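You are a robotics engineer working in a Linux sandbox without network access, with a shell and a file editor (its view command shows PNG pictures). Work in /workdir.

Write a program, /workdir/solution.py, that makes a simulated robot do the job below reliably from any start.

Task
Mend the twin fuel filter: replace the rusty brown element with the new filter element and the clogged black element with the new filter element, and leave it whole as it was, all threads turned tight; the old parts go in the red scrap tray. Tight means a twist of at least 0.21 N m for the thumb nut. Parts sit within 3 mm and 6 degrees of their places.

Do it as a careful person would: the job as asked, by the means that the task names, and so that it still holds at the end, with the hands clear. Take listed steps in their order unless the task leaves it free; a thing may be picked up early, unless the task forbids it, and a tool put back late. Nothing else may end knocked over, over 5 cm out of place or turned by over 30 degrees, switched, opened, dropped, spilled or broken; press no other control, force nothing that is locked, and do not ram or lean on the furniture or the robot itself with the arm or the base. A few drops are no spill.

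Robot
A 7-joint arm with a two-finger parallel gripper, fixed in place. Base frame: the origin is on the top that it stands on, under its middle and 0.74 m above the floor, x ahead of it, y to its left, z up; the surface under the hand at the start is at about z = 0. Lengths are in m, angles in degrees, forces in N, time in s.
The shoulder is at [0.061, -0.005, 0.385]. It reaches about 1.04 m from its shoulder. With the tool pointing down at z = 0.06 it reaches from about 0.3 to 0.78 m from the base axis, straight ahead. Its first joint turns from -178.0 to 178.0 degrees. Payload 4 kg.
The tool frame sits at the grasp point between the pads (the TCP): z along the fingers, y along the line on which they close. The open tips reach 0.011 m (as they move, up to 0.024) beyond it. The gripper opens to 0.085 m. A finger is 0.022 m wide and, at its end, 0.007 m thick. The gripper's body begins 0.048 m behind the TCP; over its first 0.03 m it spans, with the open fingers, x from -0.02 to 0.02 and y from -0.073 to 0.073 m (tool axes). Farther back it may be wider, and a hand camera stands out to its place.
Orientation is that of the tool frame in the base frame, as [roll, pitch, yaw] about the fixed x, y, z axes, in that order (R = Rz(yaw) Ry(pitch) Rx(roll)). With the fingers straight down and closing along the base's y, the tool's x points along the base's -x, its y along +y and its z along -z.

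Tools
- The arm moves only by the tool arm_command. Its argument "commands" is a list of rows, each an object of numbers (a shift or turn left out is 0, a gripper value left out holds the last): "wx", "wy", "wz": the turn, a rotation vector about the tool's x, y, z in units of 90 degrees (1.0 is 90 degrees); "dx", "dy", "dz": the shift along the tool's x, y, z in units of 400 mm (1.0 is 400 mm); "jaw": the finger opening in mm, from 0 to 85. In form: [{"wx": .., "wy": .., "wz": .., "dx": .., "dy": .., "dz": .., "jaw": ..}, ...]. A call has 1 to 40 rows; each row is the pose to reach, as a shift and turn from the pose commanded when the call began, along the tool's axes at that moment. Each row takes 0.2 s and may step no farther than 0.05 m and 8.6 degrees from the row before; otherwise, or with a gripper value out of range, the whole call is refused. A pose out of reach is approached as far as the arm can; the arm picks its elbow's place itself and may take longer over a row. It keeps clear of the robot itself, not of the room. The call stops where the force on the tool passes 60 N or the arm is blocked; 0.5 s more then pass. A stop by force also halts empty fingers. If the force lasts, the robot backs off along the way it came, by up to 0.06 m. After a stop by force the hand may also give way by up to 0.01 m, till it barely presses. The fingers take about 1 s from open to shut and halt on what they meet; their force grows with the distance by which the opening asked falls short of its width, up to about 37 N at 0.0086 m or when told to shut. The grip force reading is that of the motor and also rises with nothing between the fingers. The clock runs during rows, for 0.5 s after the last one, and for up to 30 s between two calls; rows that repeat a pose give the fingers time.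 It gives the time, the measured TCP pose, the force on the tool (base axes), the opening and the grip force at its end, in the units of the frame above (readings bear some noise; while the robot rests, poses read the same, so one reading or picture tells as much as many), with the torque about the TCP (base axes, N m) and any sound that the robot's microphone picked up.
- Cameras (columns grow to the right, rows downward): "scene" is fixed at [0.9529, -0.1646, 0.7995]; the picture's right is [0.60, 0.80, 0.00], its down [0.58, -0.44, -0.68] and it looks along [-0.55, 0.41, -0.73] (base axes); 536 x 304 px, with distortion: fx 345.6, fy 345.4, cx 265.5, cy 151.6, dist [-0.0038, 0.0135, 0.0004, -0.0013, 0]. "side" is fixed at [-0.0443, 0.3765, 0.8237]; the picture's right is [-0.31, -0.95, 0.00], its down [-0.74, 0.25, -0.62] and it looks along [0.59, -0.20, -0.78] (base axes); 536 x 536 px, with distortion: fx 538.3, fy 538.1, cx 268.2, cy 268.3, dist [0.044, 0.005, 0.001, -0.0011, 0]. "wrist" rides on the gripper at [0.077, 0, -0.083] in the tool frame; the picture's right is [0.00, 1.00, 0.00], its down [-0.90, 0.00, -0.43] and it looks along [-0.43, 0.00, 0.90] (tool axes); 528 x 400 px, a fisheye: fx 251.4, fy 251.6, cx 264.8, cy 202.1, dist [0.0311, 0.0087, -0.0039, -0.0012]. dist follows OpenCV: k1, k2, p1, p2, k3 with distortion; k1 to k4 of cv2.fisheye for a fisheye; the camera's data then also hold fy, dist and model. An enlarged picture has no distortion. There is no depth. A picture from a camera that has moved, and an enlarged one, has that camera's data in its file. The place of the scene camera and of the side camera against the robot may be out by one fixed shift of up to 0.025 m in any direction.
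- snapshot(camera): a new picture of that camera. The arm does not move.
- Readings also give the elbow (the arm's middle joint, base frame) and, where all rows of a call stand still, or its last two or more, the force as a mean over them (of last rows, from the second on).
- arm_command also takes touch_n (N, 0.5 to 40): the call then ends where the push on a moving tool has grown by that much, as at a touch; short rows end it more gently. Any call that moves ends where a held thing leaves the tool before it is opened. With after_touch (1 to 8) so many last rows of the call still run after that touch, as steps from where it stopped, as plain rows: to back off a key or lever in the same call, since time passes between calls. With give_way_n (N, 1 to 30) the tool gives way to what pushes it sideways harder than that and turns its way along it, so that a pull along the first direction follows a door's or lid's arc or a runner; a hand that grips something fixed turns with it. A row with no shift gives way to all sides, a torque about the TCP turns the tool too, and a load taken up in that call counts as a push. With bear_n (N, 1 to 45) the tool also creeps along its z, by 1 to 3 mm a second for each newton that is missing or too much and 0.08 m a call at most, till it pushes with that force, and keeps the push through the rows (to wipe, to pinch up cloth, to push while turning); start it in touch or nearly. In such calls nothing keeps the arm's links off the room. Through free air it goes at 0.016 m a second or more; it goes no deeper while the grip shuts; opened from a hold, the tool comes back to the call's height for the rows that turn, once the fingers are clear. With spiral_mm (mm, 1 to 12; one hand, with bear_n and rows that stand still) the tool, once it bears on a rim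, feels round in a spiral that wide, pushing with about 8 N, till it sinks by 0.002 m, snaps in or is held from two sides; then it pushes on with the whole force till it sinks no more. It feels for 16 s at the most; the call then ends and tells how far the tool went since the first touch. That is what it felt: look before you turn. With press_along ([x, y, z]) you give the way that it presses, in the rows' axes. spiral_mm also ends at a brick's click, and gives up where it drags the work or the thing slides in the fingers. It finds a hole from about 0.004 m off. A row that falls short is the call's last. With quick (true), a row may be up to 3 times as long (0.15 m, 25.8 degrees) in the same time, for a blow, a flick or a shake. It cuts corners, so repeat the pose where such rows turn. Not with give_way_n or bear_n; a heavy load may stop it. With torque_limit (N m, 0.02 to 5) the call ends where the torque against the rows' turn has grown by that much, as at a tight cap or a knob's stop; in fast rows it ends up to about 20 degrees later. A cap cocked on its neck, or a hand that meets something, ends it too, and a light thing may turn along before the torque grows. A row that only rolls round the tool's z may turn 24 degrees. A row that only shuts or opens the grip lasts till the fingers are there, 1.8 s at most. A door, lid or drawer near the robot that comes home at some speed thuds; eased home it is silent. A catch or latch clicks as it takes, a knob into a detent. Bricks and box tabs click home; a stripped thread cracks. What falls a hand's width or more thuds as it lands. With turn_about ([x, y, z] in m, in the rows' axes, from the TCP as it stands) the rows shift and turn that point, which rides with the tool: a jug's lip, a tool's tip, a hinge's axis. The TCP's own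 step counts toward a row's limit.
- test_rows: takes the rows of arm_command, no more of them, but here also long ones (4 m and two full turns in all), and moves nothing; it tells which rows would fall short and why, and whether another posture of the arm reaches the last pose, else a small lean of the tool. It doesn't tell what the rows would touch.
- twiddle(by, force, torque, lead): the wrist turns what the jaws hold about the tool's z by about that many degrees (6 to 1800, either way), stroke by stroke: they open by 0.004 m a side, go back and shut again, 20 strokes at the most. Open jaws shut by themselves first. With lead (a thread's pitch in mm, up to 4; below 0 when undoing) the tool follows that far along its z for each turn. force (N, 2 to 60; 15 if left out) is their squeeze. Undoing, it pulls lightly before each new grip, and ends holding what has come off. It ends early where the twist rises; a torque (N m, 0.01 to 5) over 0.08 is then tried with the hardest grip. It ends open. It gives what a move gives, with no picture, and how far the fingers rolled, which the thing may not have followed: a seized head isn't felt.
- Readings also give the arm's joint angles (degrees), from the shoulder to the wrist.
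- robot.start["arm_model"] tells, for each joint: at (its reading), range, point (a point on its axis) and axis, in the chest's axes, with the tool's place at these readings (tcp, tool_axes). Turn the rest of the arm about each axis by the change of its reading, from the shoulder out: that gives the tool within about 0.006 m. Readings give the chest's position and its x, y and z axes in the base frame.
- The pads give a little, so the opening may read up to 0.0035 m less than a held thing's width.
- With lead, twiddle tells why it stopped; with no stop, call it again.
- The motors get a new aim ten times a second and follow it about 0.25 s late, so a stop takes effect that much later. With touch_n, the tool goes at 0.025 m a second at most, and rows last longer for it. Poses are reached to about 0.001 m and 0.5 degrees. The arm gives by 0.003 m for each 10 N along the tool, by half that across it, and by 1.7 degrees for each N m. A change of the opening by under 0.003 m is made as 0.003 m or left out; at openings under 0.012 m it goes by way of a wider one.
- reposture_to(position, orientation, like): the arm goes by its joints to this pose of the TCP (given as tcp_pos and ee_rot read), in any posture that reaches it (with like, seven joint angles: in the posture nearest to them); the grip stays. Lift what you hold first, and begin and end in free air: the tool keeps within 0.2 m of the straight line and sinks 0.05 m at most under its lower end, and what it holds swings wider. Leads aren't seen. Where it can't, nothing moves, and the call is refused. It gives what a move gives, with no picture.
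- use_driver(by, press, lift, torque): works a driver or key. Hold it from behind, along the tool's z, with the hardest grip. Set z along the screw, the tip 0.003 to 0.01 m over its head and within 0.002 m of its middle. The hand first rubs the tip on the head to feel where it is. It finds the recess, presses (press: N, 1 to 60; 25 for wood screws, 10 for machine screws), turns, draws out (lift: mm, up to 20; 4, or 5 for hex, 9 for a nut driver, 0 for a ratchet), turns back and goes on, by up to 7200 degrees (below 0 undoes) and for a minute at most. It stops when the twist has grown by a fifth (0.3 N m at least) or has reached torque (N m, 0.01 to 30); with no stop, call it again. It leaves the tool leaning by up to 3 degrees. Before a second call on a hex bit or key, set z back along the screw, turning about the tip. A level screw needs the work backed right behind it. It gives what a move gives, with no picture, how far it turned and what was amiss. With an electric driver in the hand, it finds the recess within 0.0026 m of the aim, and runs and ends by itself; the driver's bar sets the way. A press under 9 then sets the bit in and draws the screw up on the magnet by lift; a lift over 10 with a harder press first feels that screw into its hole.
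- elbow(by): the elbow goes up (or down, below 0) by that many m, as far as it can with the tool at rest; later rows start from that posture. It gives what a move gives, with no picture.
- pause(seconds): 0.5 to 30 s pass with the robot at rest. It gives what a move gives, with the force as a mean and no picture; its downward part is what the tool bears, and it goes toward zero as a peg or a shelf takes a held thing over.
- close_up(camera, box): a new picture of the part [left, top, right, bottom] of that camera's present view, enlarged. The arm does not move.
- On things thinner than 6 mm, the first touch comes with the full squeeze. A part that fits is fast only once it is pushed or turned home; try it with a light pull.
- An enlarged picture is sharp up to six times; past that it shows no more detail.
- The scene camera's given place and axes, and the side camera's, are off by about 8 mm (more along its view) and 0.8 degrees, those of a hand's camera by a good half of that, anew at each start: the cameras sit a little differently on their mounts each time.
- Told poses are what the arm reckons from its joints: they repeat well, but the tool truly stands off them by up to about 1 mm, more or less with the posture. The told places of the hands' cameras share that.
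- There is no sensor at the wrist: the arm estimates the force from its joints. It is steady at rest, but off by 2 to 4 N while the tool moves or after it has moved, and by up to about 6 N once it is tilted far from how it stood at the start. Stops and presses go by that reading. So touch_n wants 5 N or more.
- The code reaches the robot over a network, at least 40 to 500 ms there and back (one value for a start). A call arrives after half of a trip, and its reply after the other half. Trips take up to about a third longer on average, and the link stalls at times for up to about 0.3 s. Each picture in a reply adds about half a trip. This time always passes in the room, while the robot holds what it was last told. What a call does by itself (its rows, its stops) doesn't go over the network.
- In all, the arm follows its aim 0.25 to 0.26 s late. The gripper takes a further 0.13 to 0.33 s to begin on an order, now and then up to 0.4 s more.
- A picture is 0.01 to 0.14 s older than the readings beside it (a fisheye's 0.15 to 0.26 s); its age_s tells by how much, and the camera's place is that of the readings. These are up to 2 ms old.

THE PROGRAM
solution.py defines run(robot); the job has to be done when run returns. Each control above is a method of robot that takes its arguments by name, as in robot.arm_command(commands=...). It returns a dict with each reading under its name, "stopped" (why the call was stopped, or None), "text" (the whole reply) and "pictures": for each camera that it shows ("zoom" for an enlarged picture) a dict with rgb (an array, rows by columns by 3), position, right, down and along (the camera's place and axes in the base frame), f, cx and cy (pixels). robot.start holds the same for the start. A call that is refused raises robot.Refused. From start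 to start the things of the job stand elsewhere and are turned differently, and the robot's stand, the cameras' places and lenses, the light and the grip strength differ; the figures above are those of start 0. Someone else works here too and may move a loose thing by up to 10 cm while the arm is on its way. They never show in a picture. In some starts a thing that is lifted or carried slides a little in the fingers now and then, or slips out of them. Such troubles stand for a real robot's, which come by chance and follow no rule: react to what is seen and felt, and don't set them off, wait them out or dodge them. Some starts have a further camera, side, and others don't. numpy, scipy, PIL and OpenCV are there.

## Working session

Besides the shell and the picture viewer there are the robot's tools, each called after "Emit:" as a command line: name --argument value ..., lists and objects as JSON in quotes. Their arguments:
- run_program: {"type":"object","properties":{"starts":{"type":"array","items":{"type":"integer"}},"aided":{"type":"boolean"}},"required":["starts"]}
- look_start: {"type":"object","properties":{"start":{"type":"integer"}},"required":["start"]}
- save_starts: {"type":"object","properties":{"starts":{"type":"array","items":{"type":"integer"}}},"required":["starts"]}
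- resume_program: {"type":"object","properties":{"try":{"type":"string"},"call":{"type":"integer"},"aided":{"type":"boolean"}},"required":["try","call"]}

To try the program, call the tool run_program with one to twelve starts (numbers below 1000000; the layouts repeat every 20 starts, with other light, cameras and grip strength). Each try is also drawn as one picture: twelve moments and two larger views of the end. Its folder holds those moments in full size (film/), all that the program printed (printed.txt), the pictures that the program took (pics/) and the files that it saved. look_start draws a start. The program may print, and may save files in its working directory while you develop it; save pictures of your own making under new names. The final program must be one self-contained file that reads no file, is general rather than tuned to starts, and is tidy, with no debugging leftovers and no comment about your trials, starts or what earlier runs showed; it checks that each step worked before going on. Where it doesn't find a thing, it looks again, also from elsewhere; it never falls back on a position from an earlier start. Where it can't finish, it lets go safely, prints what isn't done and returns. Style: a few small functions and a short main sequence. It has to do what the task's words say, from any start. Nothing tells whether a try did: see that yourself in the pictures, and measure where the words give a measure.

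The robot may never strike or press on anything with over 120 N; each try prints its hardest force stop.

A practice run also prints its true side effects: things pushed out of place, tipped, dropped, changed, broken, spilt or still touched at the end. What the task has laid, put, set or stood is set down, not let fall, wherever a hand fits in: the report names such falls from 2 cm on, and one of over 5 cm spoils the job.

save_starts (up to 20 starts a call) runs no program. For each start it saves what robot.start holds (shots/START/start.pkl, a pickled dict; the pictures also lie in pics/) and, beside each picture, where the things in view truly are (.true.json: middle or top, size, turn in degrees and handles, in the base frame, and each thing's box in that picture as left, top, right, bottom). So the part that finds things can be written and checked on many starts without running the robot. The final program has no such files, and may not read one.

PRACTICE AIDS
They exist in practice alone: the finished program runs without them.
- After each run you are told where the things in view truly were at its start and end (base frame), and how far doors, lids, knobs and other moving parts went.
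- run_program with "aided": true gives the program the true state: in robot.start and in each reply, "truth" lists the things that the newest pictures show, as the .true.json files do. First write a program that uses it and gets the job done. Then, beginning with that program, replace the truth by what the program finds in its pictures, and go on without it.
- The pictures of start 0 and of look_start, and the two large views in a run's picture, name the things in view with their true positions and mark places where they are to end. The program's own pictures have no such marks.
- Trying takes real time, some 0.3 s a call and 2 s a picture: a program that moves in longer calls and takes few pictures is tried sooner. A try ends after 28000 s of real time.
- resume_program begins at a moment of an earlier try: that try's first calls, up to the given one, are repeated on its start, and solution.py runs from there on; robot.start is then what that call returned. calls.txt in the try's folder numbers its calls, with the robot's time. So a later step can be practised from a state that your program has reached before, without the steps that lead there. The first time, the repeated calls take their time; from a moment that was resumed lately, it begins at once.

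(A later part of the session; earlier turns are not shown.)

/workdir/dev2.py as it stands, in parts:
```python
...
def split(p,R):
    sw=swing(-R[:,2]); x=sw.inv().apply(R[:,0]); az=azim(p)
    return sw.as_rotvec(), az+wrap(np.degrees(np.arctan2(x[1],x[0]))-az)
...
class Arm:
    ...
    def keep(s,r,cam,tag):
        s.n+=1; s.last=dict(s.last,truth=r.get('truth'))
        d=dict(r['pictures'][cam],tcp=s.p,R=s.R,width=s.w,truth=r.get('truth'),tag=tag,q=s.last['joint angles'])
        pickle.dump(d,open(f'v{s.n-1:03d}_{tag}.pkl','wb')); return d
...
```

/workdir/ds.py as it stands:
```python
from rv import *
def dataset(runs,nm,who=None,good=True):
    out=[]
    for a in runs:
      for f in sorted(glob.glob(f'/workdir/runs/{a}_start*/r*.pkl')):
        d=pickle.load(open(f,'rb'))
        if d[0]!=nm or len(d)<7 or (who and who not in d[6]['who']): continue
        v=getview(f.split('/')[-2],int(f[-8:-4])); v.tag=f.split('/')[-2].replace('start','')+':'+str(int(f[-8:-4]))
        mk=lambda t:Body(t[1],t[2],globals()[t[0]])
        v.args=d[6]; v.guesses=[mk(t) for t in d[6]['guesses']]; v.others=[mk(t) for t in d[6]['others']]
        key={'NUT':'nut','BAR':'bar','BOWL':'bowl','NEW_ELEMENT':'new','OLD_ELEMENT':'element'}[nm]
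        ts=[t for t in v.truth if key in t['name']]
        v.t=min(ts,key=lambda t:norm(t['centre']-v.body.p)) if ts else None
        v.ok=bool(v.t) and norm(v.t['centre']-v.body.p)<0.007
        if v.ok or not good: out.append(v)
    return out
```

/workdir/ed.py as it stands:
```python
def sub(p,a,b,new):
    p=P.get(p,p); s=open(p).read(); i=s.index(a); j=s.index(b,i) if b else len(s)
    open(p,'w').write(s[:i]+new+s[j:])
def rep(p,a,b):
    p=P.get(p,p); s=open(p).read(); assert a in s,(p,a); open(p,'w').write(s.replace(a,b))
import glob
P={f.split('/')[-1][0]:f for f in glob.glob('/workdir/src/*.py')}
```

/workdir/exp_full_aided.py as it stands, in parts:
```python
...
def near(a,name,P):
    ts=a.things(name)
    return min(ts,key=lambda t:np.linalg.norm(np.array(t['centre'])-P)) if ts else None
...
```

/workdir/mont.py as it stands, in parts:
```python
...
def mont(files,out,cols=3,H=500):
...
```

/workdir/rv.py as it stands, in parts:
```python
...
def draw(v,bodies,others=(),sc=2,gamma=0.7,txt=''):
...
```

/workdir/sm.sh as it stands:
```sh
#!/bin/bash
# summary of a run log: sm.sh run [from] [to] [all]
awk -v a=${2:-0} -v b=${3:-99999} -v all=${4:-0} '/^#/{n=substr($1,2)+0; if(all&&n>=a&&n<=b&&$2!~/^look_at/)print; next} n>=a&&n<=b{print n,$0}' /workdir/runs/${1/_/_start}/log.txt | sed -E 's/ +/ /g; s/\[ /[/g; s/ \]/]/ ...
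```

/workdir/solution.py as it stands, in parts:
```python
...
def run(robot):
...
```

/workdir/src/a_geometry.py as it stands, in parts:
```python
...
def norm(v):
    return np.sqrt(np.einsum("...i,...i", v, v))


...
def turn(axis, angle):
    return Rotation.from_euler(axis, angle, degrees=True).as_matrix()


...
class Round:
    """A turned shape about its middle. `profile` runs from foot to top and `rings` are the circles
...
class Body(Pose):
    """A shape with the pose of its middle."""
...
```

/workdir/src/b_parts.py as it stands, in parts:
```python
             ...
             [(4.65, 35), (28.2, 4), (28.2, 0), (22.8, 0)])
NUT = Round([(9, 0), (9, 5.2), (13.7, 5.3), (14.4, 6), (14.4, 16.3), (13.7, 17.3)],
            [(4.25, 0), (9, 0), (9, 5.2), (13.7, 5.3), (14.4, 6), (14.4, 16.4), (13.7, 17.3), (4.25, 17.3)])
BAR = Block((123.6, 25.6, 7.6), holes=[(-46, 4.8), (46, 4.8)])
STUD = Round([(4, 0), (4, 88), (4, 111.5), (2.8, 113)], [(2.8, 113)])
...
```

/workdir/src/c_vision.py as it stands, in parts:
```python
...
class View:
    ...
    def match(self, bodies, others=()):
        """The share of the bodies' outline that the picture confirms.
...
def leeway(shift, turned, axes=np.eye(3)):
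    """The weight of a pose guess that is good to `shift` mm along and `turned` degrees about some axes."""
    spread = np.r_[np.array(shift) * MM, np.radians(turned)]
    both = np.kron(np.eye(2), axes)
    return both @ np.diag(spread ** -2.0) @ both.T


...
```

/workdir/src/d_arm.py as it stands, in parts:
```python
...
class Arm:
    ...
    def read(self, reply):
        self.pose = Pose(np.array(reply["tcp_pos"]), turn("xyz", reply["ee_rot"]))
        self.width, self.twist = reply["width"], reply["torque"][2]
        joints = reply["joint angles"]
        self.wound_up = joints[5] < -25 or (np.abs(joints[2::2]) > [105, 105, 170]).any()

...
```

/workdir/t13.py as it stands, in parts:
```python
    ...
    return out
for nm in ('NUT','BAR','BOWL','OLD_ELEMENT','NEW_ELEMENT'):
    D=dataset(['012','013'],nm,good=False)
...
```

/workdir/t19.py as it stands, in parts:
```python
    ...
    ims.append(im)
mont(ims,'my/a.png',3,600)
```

```bash
cd /workdir && python - <<'E'
import glob,re,numpy as np
np.set_printoptions(precision=1,suppress=True,linewidth=200)
n=0
for f in sorted(glob.glob('runs/01[1234]_start*/log.txt')):
    for l in open(f):
        m=re.match(r'\s+REC look_in_hand<(\S+) (\S+) ([\d.]+) .* tilt (\S+) yaw \S+ d\[([^\]]*)\].*ERR \[([^\]]*)\] T tilt (\d+)',l)
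        if m:
            n+=1; d=np.array(m.group(5).split(),float)-np.array(m.group(6).split(),float)
            if np.linalg.norm(d)>2.6 or 2<int(m.group(7))<80: print(f[5:-8],m.group(1),m.group(2),m.group(3),'true slide',d,'tilt',m.group(4),m.group(7))
print(n)
E
cat > t15.py <<'E'
exec(open('t13.py').read().split("for nm in")[0])
A=dataset(['012','013','014'],'NUT',good=False)
D=[v for v in A if v.ok and 45<v.t['tilt']<135]
I=[v for v in A if v.t and v.t['tilt']>170 and norm(v.t['centre']-v.body.p)<0.015]
for v in I: v.body=Body(np.array(v.t['centre']),turn('y',180),NUT)
print(len(D),len(I))
def ev(D,shape,pr):
    r=[]
    for v in D:
        b=fit([v],[replace(v.body,shape=shape)],pr,v.others)[0][0]; r.append([v.match([b],v.others),1000*(b.p[2]-v.t['centre'][2])]); v.b=b
    return np.r_[np.mean(r,axis=0),np.min(r,axis=0)[0]]
np.set_printoptions(precision=3)
def mk(rc,z1,z0,rh,rb,z2):
    return Round([(rc,0),(rc,z1-.1),(13.7,z1),(14.4,z2),(14.4,16.3),(13.7,17.3)],[(rh,z0),(rb,z0),(rc,z1-.1),(13.7,z1),(14.4,z2),(14.4,16.4),(13.7,17.3),(4.25,17.3)])
flat=leeway([9,9,4],[1,1,1])
def sc(x): s=mk(*x); return ev(D,s,LOOSE)[0]+ev(I,s,flat)[0]
x=np.array([9.6,5.3,0,5,9.6,6.]); best=sc(x)
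for st in (0.4,0.2):
  for it in range(2):
    for d in ([1,0,0,0,1,0],[0,1,0,0,0,0],[0,0,1,0,0,0],[0,0,0,2,0,0],[0,0,0,0,1,0],[0,1,0,0,0,1]):
        for sg in (-1,1):
            y=x+sg*st*np.array(d); s=sc(y)
            if s>best: best,x=s,y; break
print(x,ev(D,NUT,LOOSE),ev(I,NUT,flat),ev(D,mk(*x),LOOSE),ev(I,mk(*x),flat))
mont([draw(v,[v.b],txt=v.tag) for v in I[:8]+D[::5][:4]],'my/a.png',4,380)
E
python t15.py
```

```text
011_start3 set_down BAR 0.74 true slide [ 0.6 -0.9  1.1] tilt 1.8 4
011_start3 set_down OLD_ELEMENT 0.58 true slide [ 0.4 -0.6 -0.9] tilt 4.1 4
011_start3 set_down OLD_ELEMENT 0.53 true slide [ 0.3 -1.2  0.4] tilt 4.0 4
012_start0 put_on_stud BAR 0.51 true slide [2.2 0.5 3. ] tilt 1.1 2
012_start0 put_on_stud BAR 0.49 true slide [ 1.6 -0.8  2.2] tilt 1.4 2
012_start12 set_down BAR 0.53 true slide [ 1.2 -1.1  1.3] tilt 1.1 4
012_start4 set_down BOWL 0.53 true slide [ 0.2  0.  -0.8] tilt 4.1 4
012_start8 set_down BAR 0.58 true slide [ 0.3 -1.   0.8] tilt 1.2 4
012_start8 set_down BOWL 0.49 true slide [-0.4 -0.2 -0.1] tilt 5.8 5
014_start18 lower OLD_ELEMENT 0.63 true slide [-1.3 -1.3 -3.2] tilt 0.4 0
014_start18 lower OLD_ELEMENT 0.53 true slide [ 0.1 -1.4 -2.8] tilt 0.4 0
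014_start19 lower NUT 0.55 true slide [-0.6 -1.3 -6.7] tilt 0.2 0
014_start22 lower BAR 0.52 true slide [-0.6  1.2 -2.6] tilt 0.2 0
014_start23 put_on_stud BOWL 0.56 true slide [-0.2 -0.8  0.1] tilt 2.2 3
014_start23 put_on_stud BOWL 0.54 true slide [ 0.6  0.  -4. ] tilt 0.1 1
014_start31 lower NUT 0.55 true slide [-2.9  2.1 -7.5] tilt 0.1 0
014_start31 lower NUT 0.52 true slide [-1.7  0.2 -2.8] tilt 0.2 1
014_start33 put_on_stud NUT 0.52 true slide [ 0.1 -0.1 -5.4] tilt 0.1 0
014_start36 lower OLD_ELEMENT 0.56 true slide [-0.3  0.  -3. ] tilt 0.3 0
014_start36 lower NUT 0.46 true slide [ 0.5  1.2 -3.7] tilt 83.7 90
249bash:  9377 Killed                     python t15.py
```

View /workdir/my/a.png

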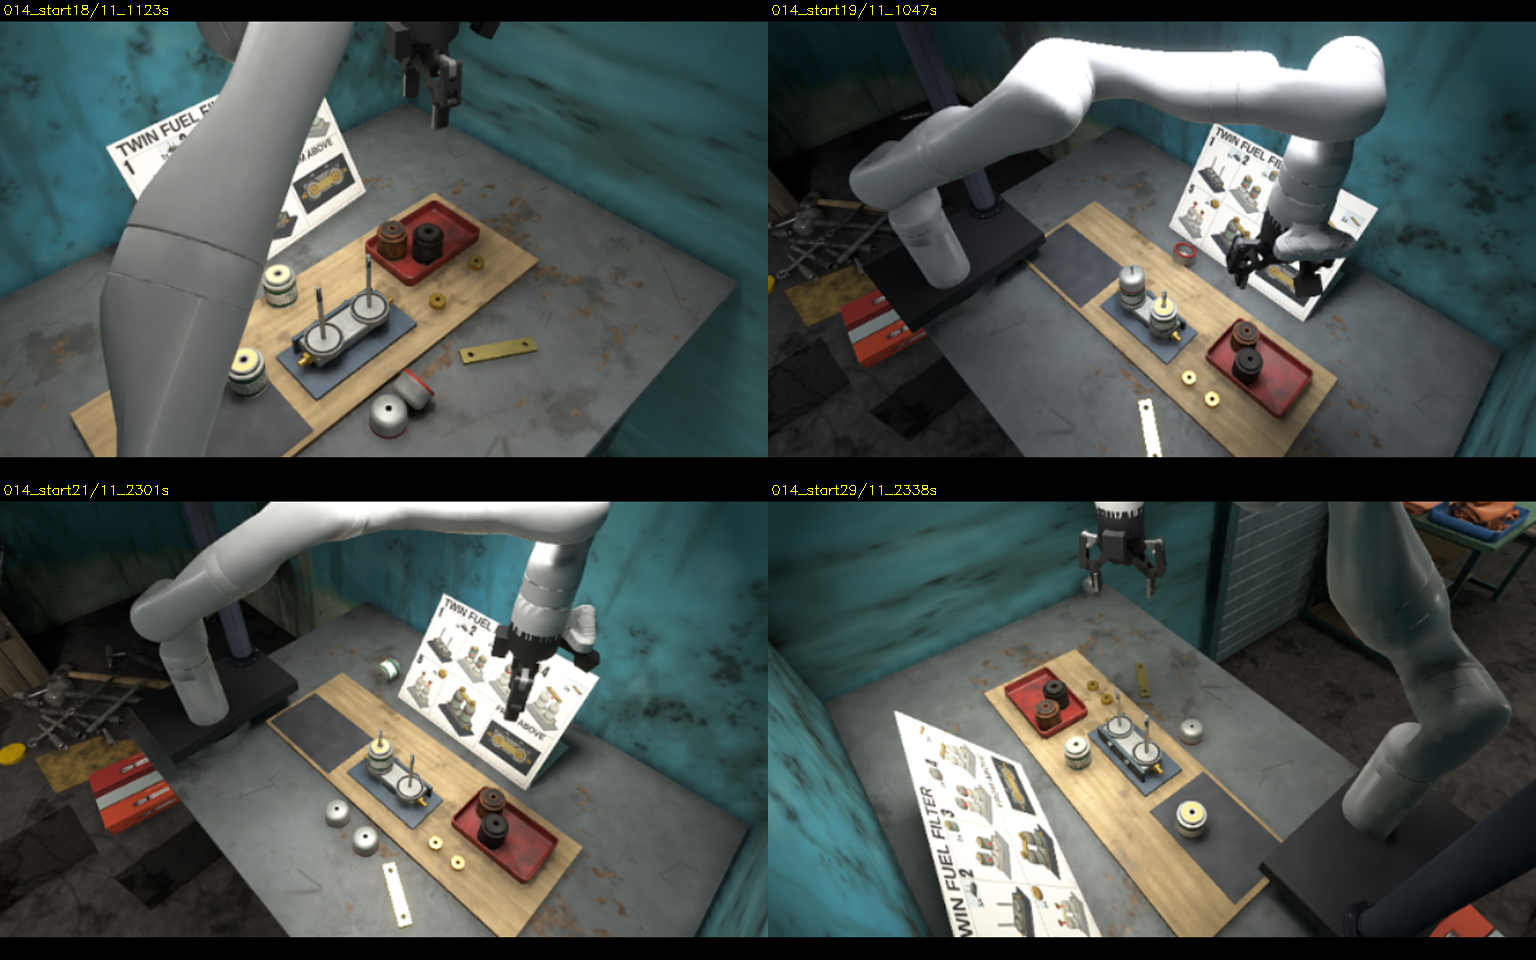

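```bash
cd /workdir && python - <<'E'
s=open('ds.py').read()
s=s.replace("def dataset(runs,nm,who=None,good=True):","def dataset(runs,nm,who=None,good=True,keep=lambda v:True):").replace("if v.ok or not good: out","if (v.ok or not good) and keep(v): out")
open('ds.py','w').write(s)
s=open('t15.py').read().replace("good=False)","good=False,keep=lambda v:v.t and v.t['tilt']>45 and norm(v.t['centre']-v.body.p)<0.015)")
open('t15.py','w').write(s)
E
python t15.py
```

```text
19 8
[9.8 5.1 0.6 4.2 9.8 6. ] [0.539 0.98  0.495] [0.47  0.662 0.405] [0.555 1.018 0.506] [0.594 0.045 0.525]
```

View /workdir/my/a.png

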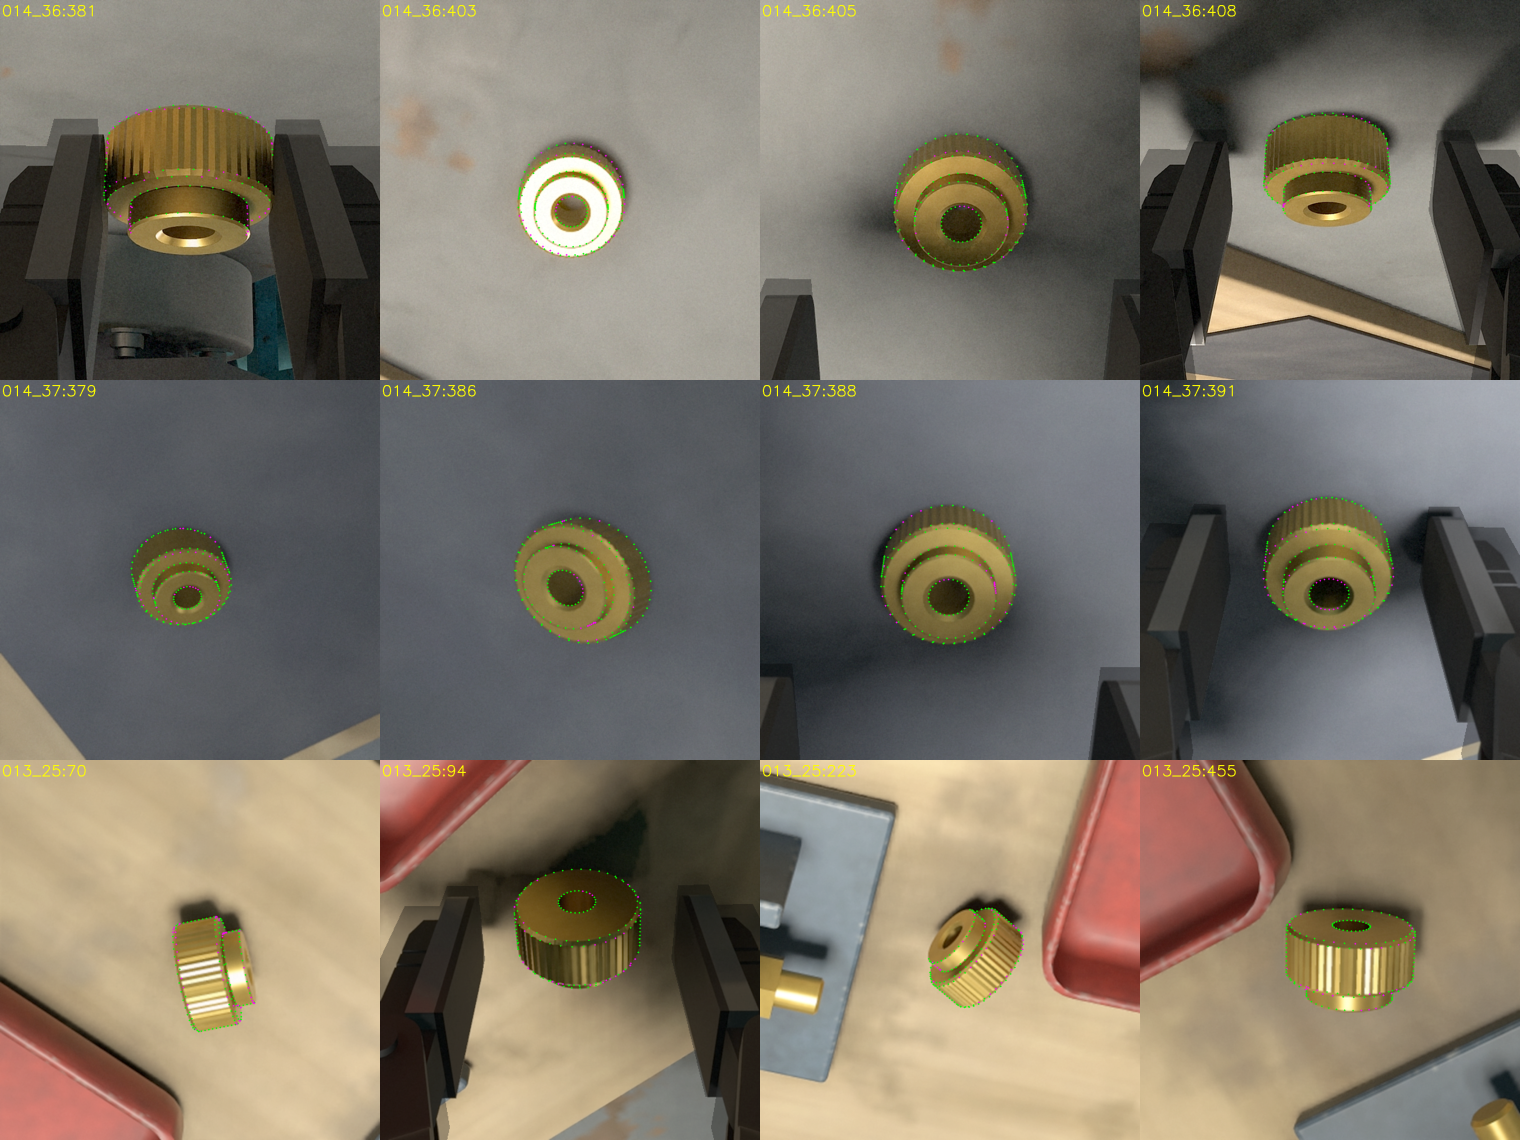

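```bash
cd /workdir && python - <<'E'
from ed import *
sub('b','NUT = Round','BAR = Block','''NUT = Round([(9.8, 0), (9.8, 4.7), (13.7, 4.8), (14.4, 5.6), (14.4, 15.9), (13.7, 16.9)],
            [(4.25, 0), (9.8, 0), (9.8, 4.7), (13.7, 4.8), (14.4, 5.6), (14.4, 16), (13.7, 16.9), (4.25, 16.9)])
''')
E
cat > near.py <<'E'
# near.py run x y [from]: inspections near a place
import sys,re,subprocess,numpy as np
L=subprocess.run(['/workdir/sm.sh',sys.argv[1],*sys.argv[4:5]],capture_output=True,text=True).stdout.split('\n'); p=np.array(sys.argv[2:4],float)
for l in L:
    m=re.match(r'(\d+) (\S+) (NUT|BAR|BOWL|NEW|OLD) ([\d.]+) \[([^\]]*)\] t(\d+)',l)
    if m and np.linalg.norm(np.array(m.group(5).split(),float)[:2]-p)<30: print(m.group(1),m.group(2)[0],m.group(4),'t'+m.group(6),end=' | ')
print()
E
python near.py 014_18 485 115 163; python near.py 014_19 369 447 410; python near.py 014_31 377 465 363; ./sm.sh 014_18 163 466 | awk '$4>0.42 && $2=="search"' | cut -c1-70 | head -20
```

```text
171 s 0.32 t20 | 172 s 0.24 t20 | 180 s 0.27 t20 | 185 s 0.39 t20 | 199 s 0.33 t27 | 205 s 0.35 t13 | 212 s 0.30 t90 | 223 s 0.22 t90 | 233 s 0.37 t97 | 234 s 0.29 t90 | 322 s 0.41 t20 | 371 s 0.28 t20 | 377 s 0.37 t14 | 384 s 0.35 t85 | 395 s 0.24 t90 | 426 s 0.27 t90 | 431 s 0.36 t97 | 432 s 0.35 t97 | 
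417 s 0.41 t97 | 424 s 0.32 t175 | 431 s 0.34 t90 | 438 s 0.33 t172 | 459 s 0.36 t173 | 466 s 0.32 t180 | 

221 search BOWL 0.43 [402. 289.3 40.] t91.2 y124.0 d[-0.5 -2.3 3.8] ER
242 search BOWL 0.43 [557.5 291.2 32.8] t86.4 y-90.3 d[-2.1 -3. -3.4] 
302 search BOWL 0.47 [670.7 284.2 35.8] t84.3 y117.4 d[8.6 -18.8 -0.4]
312 search BOWL 0.52 [531.3 254.6 79.2] t81.3 y-13.3 d[-19.7 -15.3 1.]
337 search BOWL 0.43 [555. 291. 24.9] t86.4 y-90.3 d[-4.6 -3.2 -11.3] 
392 search BOWL 0.43 [401.7 289. 40.6] t91.1 y53.9 d[0.2 -1.5 4.5] ERR
```

```bash
cd /workdir && ls && wc -l src/* && cat src/a_geometry.py src/b_parts.py
```

```text
__pycache__
an.py
build.sh
dev2.py
devlib.py
devtail.py
ds.py
ed.py
exp_full_aided.py
last.sh
lg.sh
meas.py
meas2.py
meas3.py
mont.py
mounts.pkl
my
near.py
pics
pv.py
rec.sh
replay.py
runs
rv.py
shots
slid.py
sm.sh
solution.py
src
st.py
start0
t1.py
t10.py
t11.py
t12.py
t13.py
t14.py
t15.py
t16.py
t17.py
t18.py
t19.py
t2.py
t3.py
t4.py
t5.py
t6.py
t7.py
t8.py
t9.py
tq.py
tw.py
vt.py
x_drop.py
x_notight.py
x_short.py
  216 src/a_geometry.py
   61 src/b_parts.py
  207 src/c_vision.py
  158 src/d_arm.py
  270 src/e_bench.py
  334 src/f_job.py
 1246 total
"""Renew both elements of a twin fuel filter.

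The filter is taken apart from the top (thumb nuts, clamp bar, bowls, old elements) and built up
again with the new elements. Parts are located by fitting their outlines to pictures of the wrist
camera, whose mounting is first calibrated on the filter itself. Lengths are in m, angles in degrees.
"""
import contextlib
import itertools
from dataclasses import dataclass, replace

import cv2
import numpy as np
from scipy.spatial.transform import Rotation

MM = 0.001
UP = np.array([0.0, 0.0, 1.0])


class Trouble(Exception):
    """A step did not work and cannot be put right."""


class Astray(Trouble):
    """A part is out of sight, or lies where the hand has no room."""


class Slip(Trouble):
    """A part is not, or no longer, between the fingers."""


# ---------------------------------------------------------------- geometry

def norm(v):
    return np.sqrt(np.einsum("...i,...i", v, v))


def unit(v):
    return v / np.maximum(norm(v), 1e-12)[..., None]


def wrap(angle):
    return (angle + 180) % 360 - 180


def at_height(p, z):
    return np.array([p[0], p[1], z])


def apart(a, b):
    """The level distance between two poses."""
    return norm((a.p - b.p)[:2])


def bearing(v):
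    return np.degrees(np.arctan2(v[1], v[0]))


def angle_between(a, b):
    return np.degrees(np.arccos(np.clip(unit(a) @ unit(b), -1, 1)))


def turn(axis, angle):
    return Rotation.from_euler(axis, angle, degrees=True).as_matrix()


def rotation(vector):
    return Rotation.from_rotvec(vector).as_matrix()


def rotation_vector(matrix):
    return Rotation.from_matrix(matrix).as_rotvec()


def swing(a, b):
    """The smallest rotation that takes direction a to direction b."""
    return Rotation.align_vectors([b], [a])[0].as_matrix()


def is_near(a, b, angle):
    """Whether two poses stand over about the same spot and differ by less than that angle."""
    return apart(a, b) < 0.015 and np.degrees(norm(rotation_vector(a.R.T @ b.R))) < angle


def circle(radius, centre, count):
    """Points and tangents of a level circle."""
    a = (np.arange(count) + 0.5) * 2 * np.pi / count
    out = np.c_[np.cos(a), np.sin(a), 0 * a]
    return centre + radius * out, np.cross(UP, out)


def line(a, b, count):
    """Points and tangents of a straight edge."""
    share = (np.arange(count)[:, None] + 0.5) / count
    return a + share * (b - a), np.tile(unit(b - a), (count, 1))


def joined(curves):
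    return tuple(np.concatenate(column) for column in zip(*curves))


class Round:
    """A turned shape about its middle. `profile` runs from foot to top and `rings` are the circles
    that show as edges, both as (radius, height over the foot) in mm."""

    def __init__(self, profile, rings):
        self.height = profile[-1][1] * MM
        self.profile = np.array(profile) * MM - [0, self.height / 2]
        self.radius = self.profile[:, 0].max()
        self.width = 2 * self.radius
        self.rings = joined([circle(r * MM, (h * MM - self.height / 2) * UP, int(24 + r)) for r, h in rings])
        self.bends = [circle(r, h * UP, int(24 + r / MM)) for r, h in self.profile]
        self.corners = joined(self.bends)[0][::3]
        self.walls = joined([line(a, b, int(min(norm(b - a) / MM, 14)))
                             for a, b in zip(self.profile, self.profile[1:]) if b[1] - a[1] > MM])

    def distance(self, points):
        side = norm(points[..., :2]) - np.interp(points[..., 2], self.profile[:, 1], self.profile[:, 0])
        return np.maximum(side, np.abs(points[..., 2]) - self.height / 2)

    def edges(self, eye):
        """The rings, and the silhouette along walls and round bends as it is seen from `eye`."""
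        curves, (on, along) = [self.rings], self.walls
        cosine = (on[:, 0] + along[:, 0] / along[:, 1] * (eye[2] - on[:, 1])) / max(norm(eye[:2]), 1e-6)
        on, along, cosine = (x[np.abs(cosine) < 1] for x in (on, along, cosine))
        for side in (-1, 1):
            a = np.radians(bearing(eye)) + side * np.arccos(cosine)
            out = np.c_[np.cos(a), np.sin(a), 0 * a]
            curves.append((on[:, :1] * out + on[:, 1:] * UP, along[:, :1] * out + along[:, 1:] * UP))
        slopes = np.diff(self.profile, axis=0)
        for (points, tangents), below, above in zip(self.bends[1:], slopes, slopes[1:]):
            sight = np.c_[points[:, 2] - eye[2], ((eye - points) * np.cross(tangents, UP)).sum(axis=1)]
            grazed = (sight @ below) * (sight @ above) < 0
            curves.append((points[grazed], tangents[grazed]))
        return joined(curves)


class Block:
    """A box about its middle, `size` in mm, with upright holes given as (x, radius) in mm."""

    def __init__(self, size, holes=()):
        self.half = np.array(size) * MM / 2
        self.radius, self.width, self.height = norm(self.half[:2]), 2 * self.half[1], 2 * self.half[2]
        self.corners = np.array(list(itertools.product((-1, 1), repeat=3))) * self.half
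        self.holes = holes

    def distance(self, points):
        beyond = np.abs(points) - self.half
        return norm(np.maximum(beyond, 0)) + np.minimum(beyond.max(axis=-1), 0)

    def edges(self, eye):
        level = [(a, b) for a, b in itertools.combinations(self.corners, 2) if a[2] == b[2] and (a != b).sum() == 1]
        curves = [line(a, b, int(np.clip(norm(b - a) / (2.5 * MM), 4, 30))) for a, b in level]
        return joined(curves + [circle(r * MM, np.array([x * MM, 0, self.half[2]]), 24) for x, r in self.holes])


@dataclass(eq=False)
class Pose:
    """A place and its axes in the base frame."""
    p: np.ndarray
    R: np.ndarray

    def point(self, local):
        return self.p + np.asarray(local) @ self.R.T

    def local(self, points):
        return (points - self.p) @ self.R

    def moved(self, shift, turned=np.eye(3), about=None):
        about = self.p if about is None else about
        return replace(self, p=about + shift + turned @ (self.p - about), R=turned @ self.R)

    def carried(self, start, end):
        """This pose after riding along with something that goes from `start` to `end`."""
        return self.moved(end.p - start.p, end.R @ start.R.T, start.p)

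    @property
    def axis(self):
        return self.R[:, 2]

    @property
    def tilt(self):
        return angle_between(self.axis, UP)

    @property
    def yaw(self):
        return bearing(self.R[:, 0])


@dataclass(eq=False)
class Body(Pose):
    """A shape with the pose of its middle."""
    shape: object

    def distance(self, points):
        return self.shape.distance(self.local(points))

    def beside(self, p):
        """How far to the side of the body a point lies."""
        return self.distance(at_height(p, self.p[2]))

    @property
    def corners(self):
        return self.point(self.shape.corners)

    @property
    def foot(self):
        return self.corners[:, 2].min()

    @property
    def top(self):
        return self.corners[:, 2].max()

    @property
    def size(self):
        """The radius of a ball round it."""
        return np.hypot(self.shape.radius, self.shape.height / 2)


# ---------------------------------------------------------------- shapes of the things and of the hand

CAN = [(28, 0), (28, 4), (27.7, 4.2), (27.7, 46), (28, 46.2), (28, 51), (22.8, 51.2), (22.8, 58.3), (21.2, 60)]
CAN_RINGS = [(5.1, 60), (9, 60), (19.3, 60), (22.8, 58.3), (28, 51), (28, 46.4), (28, 0.6), (5.1, 0)]
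OLD_ELEMENT = Round(CAN, CAN_RINGS)
NEW_ELEMENT = Round(CAN, CAN_RINGS + [(27.7, 37.7), (27.7, 11.4)])
BOWL = Round([(28.2, 0), (28.2, 4), (27.5, 4.2), (27.5, 25), (26.7, 28.8), (24.6, 32.1), (21.3, 34.2), (17.5, 35)],
             [(4.65, 35), (28.2, 4), (28.2, 0), (22.8, 0)])
NUT = Round([(9.8, 0), (9.8, 4.7), (13.7, 4.8), (14.4, 5.6), (14.4, 15.9), (13.7, 16.9)],
            [(4.25, 0), (9.8, 0), (9.8, 4.7), (13.7, 4.8), (14.4, 5.6), (14.4, 16), (13.7, 16.9), (4.25, 16.9)])
BAR = Block((123.6, 25.6, 7.6), holes=[(-46, 4.8), (46, 4.8)])
STUD = Round([(4, 0), (4, 88), (4, 111.5), (2.8, 113)], [(2.8, 113)])
SEAT = Round([(31.2, 0), (31.2, 14)], [(24.15, 14), (28.75, 14)])
PLATE, HOUSING, UNIONS = Block((210, 104, 6)), Block((150, 70, 30)), Block((200, 16, 22))
BOARD, MAT, TRAY = Block((760, 270, 12)), Block((235, 150, 2)), Block((185, 119, 28))
STUDS_AT, STUD_TOP = (-0.046, 0.046), 0.177


def placed(frame, shape, x, y, z):
    """A body at (x, y) along a level frame's axes and with its middle at height z."""
    return Body(at_height(frame.point([x, y, 0]), z), frame.R, shape)


def board_bodies(frame):
    """The plate, tray, board and mat as they are laid out round the filter."""
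    return [placed(frame, PLATE, 0, 0, 0.015), placed(frame, TRAY, 0.245, 0.075, 0.026),
            placed(frame, BOARD, 0, 0.04, 0.006), placed(frame, MAT, -0.2525, -0.01, 0.013)]


def head_bodies(plate):
    """The sharp-edged pieces of the filter's head."""
    return [plate, *(placed(plate, shape, x, 0, z) for x in STUDS_AT for shape, z in ((SEAT, 0.057), (STUD, 0.1205)))]


def casting_bodies(plate):
    return [placed(plate, HOUSING, 0, 0.009, 0.035), placed(plate, UNIONS, 0, 0, 0.031)]


def tray_walls(tray):
    long, short = Block((190, 3, 28)), Block((3, 125, 28))
    return [placed(tray, shape, side * x, side * y, tray.p[2])
            for shape, x, y in ((long, 0, 0.061), (short, 0.0935, 0)) for side in (-1, 1)]


def tip_reach(width):
    """How far the finger tips stand beyond the TCP at this opening."""
    return np.sqrt(0.05715 ** 2 - (width / 2 - 0.0052) ** 2) - 0.0321


def hand_bodies(tool, width):
    """Boxes round the camera, wrist, palm, pads and links."""
    gap, tip = width / 2 / MM, tip_reach(width) / MM
    boxes = [(30, 112, -40, 40, -135, -75), (-42, 42, -45, 45, -250, -78), (-20, 20, -64, 64, -78, -48)]
    for side in (-1, 1):
        boxes += [(-11, 11, side * gap, side * (gap + 7), tip - 38, tip),
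                  (-9, 9, side * (gap + 7), side * (gap + 16), tip - 45, tip - 5),
                  (-20, 20, side * (gap + 2), side * (gap + 31), -50, tip - 38)]
    limits = np.reshape(boxes, (-1, 3, 2))
    return [Body(tool.point(box.mean(axis=1) * MM), tool.R, Block(np.ptp(box, axis=1))) for box in limits]
```

```bash
cd /workdir && cat src/c_vision.py
```

```text
# ---------------------------------------------------------------- finding shapes in pictures

FAINT_EDGE = 0.025
REACHES = (8, 8, 6, 4, 3, 2, 2)
WIDE_REACHES = (14, 12, 10, *REACHES)


def sample(image, pixels):
    """Bilinear values of an image at an array of pixels; zero outside of it."""
    if pixels.size == 0:
        return np.zeros(pixels.shape[:-1] + image.shape[2:])
    grid = pixels.reshape(len(pixels), -1, 2).astype(np.float32)
    return cv2.remap(image, grid, None, cv2.INTER_LINEAR).reshape(pixels.shape[:-1] + image.shape[2:])


def edge_tensor(rgb, blur):
    """Products (xx, xy, yy) of the gradient of log brightness, summed over the colours."""
    level = np.log(cv2.GaussianBlur(rgb, (0, 0), blur) + 20)
    gx, gy = cv2.Sobel(level, -1, 1, 0, scale=0.125), cv2.Sobel(level, -1, 0, 1, scale=0.125)
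    return np.dstack([(gx * gx).sum(2), (gx * gy).sum(2), (gy * gy).sum(2)])


def even_weights(points, spread):
    """Weights, 1 on average, that make a stretch of outline count the same however many points crowd on it."""
    weights = 1 / np.exp(-0.5 * (norm(points[:, None] - points) / spread) ** 2).sum(axis=1)
    return weights * len(weights) / max(weights.sum(), 1e-9)


def visible_edges(eye, bodies, others=()):
    """Points and tangents of the bodies' edges that neither they nor `others` cover."""
    curves = [(body, *body.shape.edges(body.local(eye))) for body in bodies]
    points, tangents = joined([(body.point(on), along @ body.R.T) for body, on, along in curves])
    sights = unit(eye - points)
    rays = points[:, None] + sights[:, None] * np.r_[0.8, 1.5, 3, 5, 8:170:6][:, None] * MM
    seen = np.ones(len(points), bool)
    for body in (*bodies, *others):
        offsets = body.p - points
        near = seen & (norm(offsets) ** 2 - np.maximum((offsets * sights).sum(axis=1), 0) ** 2 < body.size ** 2)
        if near.any():
            seen[near] = body.distance(rays[near]).min(axis=1) > -0.2 * MM
    return points[seen], tangents[seen]


class View:
    """A picture of the wrist camera, taken with the tool at the pose `tool`."""

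    def __init__(self, picture, tool):
        self.rgb = np.asarray(picture["rgb"], np.float32)
        self.camera = Pose(np.array(picture["position"]), np.array([picture[k] for k in ("right", "down", "along")]).T)
        self.f, self.centre = picture["f"], np.array([picture["cx"], picture["cy"]])
        self.fisheye = picture["dist"] if picture.get("model") == "fisheye" else None
        self.tool = tool
        self.tensor = edge_tensor(self.rgb, 1.0)
        self.clear = np.ones(self.rgb.shape[:2], np.float32)

    def correct(self, mount):
        """Shift and turn the camera by a mounting error, given in the tool's axes."""
        self.camera = self.camera.moved(self.tool.R @ mount[:3], rotation(self.tool.R @ mount[3:]))

    def pixels(self, seen):
        """The pixels of points that are given in the camera's axes."""
        if self.fisheye is None:
            return self.centre + self.f * seen[..., :2] / np.maximum(seen[..., 2:], 0.005)
        angle = np.arctan2(norm(seen[..., :2]), seen[..., 2])[..., None]
        return self.centre + self.f * unit(seen[..., :2]) * angle * np.polyval([*self.fisheye[::-1], 1], angle ** 2)

    def project(self, points):
        return self.pixels(self.camera.local(points))

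    def pixel_size(self, point):
        return norm(point - self.camera.p) / self.f

    def shows(self, points):
        return sample(self.clear, self.project(points)) > 0.99

    def hide(self, bodies):
        """Leave out what these bodies cover."""
        for body in bodies:
            if self.camera.local(body.p)[2] > 0.02:
                cv2.fillConvexPoly(self.clear, cv2.convexHull(self.project(body.corners).astype(np.int32)), 0)

    def outline(self, bodies, others=()):
        """Points, pixels and picture normals of the bodies' edges, as far as the picture shows them."""
        points, tangents = visible_edges(self.camera.p, bodies, others)
        points, tangents = (x[self.shows(points)] for x in (points, tangents))
        pixels = self.project(points)
        along = unit(self.project(points + 0.1 * MM * tangents) - pixels)
        return points, pixels, np.c_[-along[:, 1], along[:, 0]]

    def nearest_edges(self, pixels, normals, reach):
        """For each pixel, the offset along its normal to the likeliest edge, and that edge's quality."""
        offsets = np.arange(-np.ceil(reach) - 1, np.ceil(reach) + 2)
        xx, xy, yy = np.moveaxis(sample(self.tensor, pixels[:, None] + offsets[:, None] * normals[:, None]), 2, 0)
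        nx, ny = normals[:, :1], normals[:, 1:]
        power = np.maximum(xx * nx * nx + 2 * xy * nx * ny + yy * ny * ny, 0)
        quality = (power / (power + 6 * (xx + yy - power) + FAINT_EDGE ** 2))[:, 1:-1]
        before, here, after = np.sqrt(power[:, :-2]), np.sqrt(power[:, 1:-1]), np.sqrt(power[:, 2:])
        quality = quality * ((here >= before) & (here > after))
        nearness = np.exp(-0.7 * (offsets[1:-1] / reach) ** 2)
        best = np.arange(len(pixels)), np.argmax(quality * here ** 0.25 * nearness, axis=1)
        bend = np.maximum(2 * here - before - after, 1e-9)
        return offsets[1:-1][best[1]] + np.clip((after - before)[best] / bend[best] / 2, -0.5, 0.5), quality[best]

    def match(self, bodies, others=()):
        """The share of the bodies' outline that the picture confirms.

        A short outline proves less, and so do edges that all run the same way."""
        _, pixels, normals = self.outline(bodies, others)
        scale = self.pixel_size(bodies[0].p)
        slack = max(0.8, 0.35 * MM / scale)
        offsets, quality = self.nearest_edges(pixels, normals, 2 * slack)
        ways = circle(1, 0 * UP, 16)[0][:8, :2]
        weights = 2 * (ways @ normals.T) ** 2 * even_weights(pixels * scale, bodies[0].size / 15)
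        shares = (weights @ (quality * np.exp(-0.5 * (offsets / slack) ** 2)) + 15) / (weights.sum(axis=1) + 75)
        return min(np.average(shares, weights=weights.sum(axis=1) + 75), 2 * shares.min())

    def scan(self, guesses, span, cell):
        """Slide each guess, a list of bodies, by up to `span` either way, square to the tool's axis.

        The picture is rectified to a grid of `cell`. Gives each guess's score and its best place."""
        eye = Pose(self.camera.p, swing(UP, -self.tool.axis))
        centre, outlines = eye.local(guesses[0][0].p), []
        for bodies in guesses:
            points, tangents = visible_edges(eye.p, bodies)
            on, ahead = (p[:, :2] * centre[2] / np.minimum(p[:, 2:], -0.03) - centre[:2]
                         for p in (eye.local(points), eye.local(points + MM * tangents)))
            outlines.append((on, unit(ahead - on)))
        half, free = int(max(np.abs(on).max() for on, _ in outlines) / cell) + 1, int(np.ceil(span / cell))
        ticks = np.arange(-half - free, half + free + 1) * cell
        grid = eye.point(centre + np.stack(np.broadcast_arrays(ticks, ticks[:, None], 0), axis=-1))
        xx, xy, yy = cv2.split(edge_tensor(sample(self.rgb, self.project(grid)), 1.1))
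        clear = cv2.erode(self.shows(grid).astype(np.float32), np.ones((5, 5)))
        directions = np.dstack([xx - yy, 2 * xy]) * (clear / (xx + yy + (2 * FAINT_EDGE) ** 2))[..., None]
        found = []
        for bodies, (on, along) in zip(guesses, outlines):
            template, (x, y) = np.zeros((2 * half + 1, 2 * half + 1, 2), np.float32), along.T
            weights = even_weights(on, bodies[0].size / 15)[:, None] / len(on)
            np.add.at(template, tuple(np.rint(on.T[::-1] / cell).astype(int) + half), weights * np.c_[y * y - x * x, -2 * x * y])
            _, score, _, spot = cv2.minMaxLoc(cv2.matchTemplate(directions, template, cv2.TM_CCORR))
            shift = eye.R[:, :2] @ (np.array(spot) - free) * cell * eye.local(bodies[0].p)[2] / centre[2]
            found.append((score, [body.moved(shift) for body in bodies]))
        return found


def ranked(scored):
    return sorted(scored, key=lambda entry: -entry[0])


def leeway(shift, turned, axes=np.eye(3)):
    """The weight of a pose guess that is good to `shift` mm along and `turned` degrees about some axes."""
    spread = np.r_[np.array(shift) * MM, np.radians(turned)]
    both = np.kron(np.eye(2), axes)
    return both @ np.diag(spread ** -2.0) @ both.T


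def edge_equations(view, bodies, others, reach):
    """Weighted linear equations, in pixels, for a small motion of the bodies and of the camera's mount."""
    points, pixels, normals = view.outline(bodies, others)
    offsets, quality = view.nearest_edges(pixels, normals, reach)
    nudged = view.project(points[:, None] + 0.1 * MM * np.eye(3)) - pixels[:, None]
    slope = (nudged * normals[:, None]).sum(axis=2) / (0.1 * MM)
    rows = np.c_[slope, np.cross(points - bodies[0].p, slope),
                 -slope @ view.tool.R, np.cross(slope, points - view.camera.p) @ view.tool.R]
    weight = np.sqrt(quality / (1 + (2.5 * offsets / reach) ** 2)) / reach
    return rows * weight[:, None], offsets * weight


def fit(views, bodies, prior, others=(), reaches=REACHES, mount_prior=None):
    """Move the bodies, as one, until their outlines lie on the pictures' edges.

    With `mount_prior` the views' camera mounting is adjusted too. Gives the bodies and that adjustment."""
    size = 6 if mount_prior is None else 12
    weight, total = np.zeros((size, size)), np.zeros(size)
    weight[:6, :6] = prior
    if mount_prior is not None:
        weight[6:, 6:] = mount_prior
    for reach in reaches:
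        rows, offsets = joined([edge_equations(view, bodies, others, reach) for view in views])
        rows = rows[:, :size]
        step = np.linalg.solve(rows.T @ rows + weight, rows.T @ offsets - weight @ total)
        total += step
        bodies = [body.moved(step[:3], rotation(step[3:6]), bodies[0].p) for body in bodies]
        if mount_prior is not None:
            for view in views:
                view.correct(step[6:])
    return bodies, total[6:]


def recognise(view, guesses, span, prior, others=()):
    """The best match of a single body within `span` of any of the guesses, as (match, body).

    The body keeps the axis of a guess unless another one matches clearly better."""
    def fitted(start, weight=prior):
        bodies = fit([view], [start], weight, others)[0]
        return view.match(bodies, others), bodies[0]

    cell = max(guesses[0].shape.radius / 35, 0.5 * MM, view.pixel_size(guesses[0].p))
    found = ranked(view.scan([[guess] for guess in guesses], span, cell))
    body = ranked(fitted(start) for start in [guesses[0]] + [bodies[0] for _, bodies in found[:8]])[0][1]
    nudged = [body.moved(view.camera.R @ shift * MM, rotation(np.radians(pitch) * view.tool.R[:, 1]))
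              for shift in ([0, 0, 0], [0, -1, 0], [0, 1, 0], [0, 0, -4], [0, 0, 4]) for pitch in (0, -4, 4)]
    match, body = ranked(map(fitted, nudged))[0]
    axis = min((guess.axis for guess in guesses), key=lambda axis: angle_between(axis, body.axis))
    plain = fitted(body.moved(0, swing(body.axis, axis)), prior + leeway([99] * 3, [0.01, 0.01, 99], swing(UP, axis)))
    return plain if plain[0] > match - 0.06 else (match, body)
```

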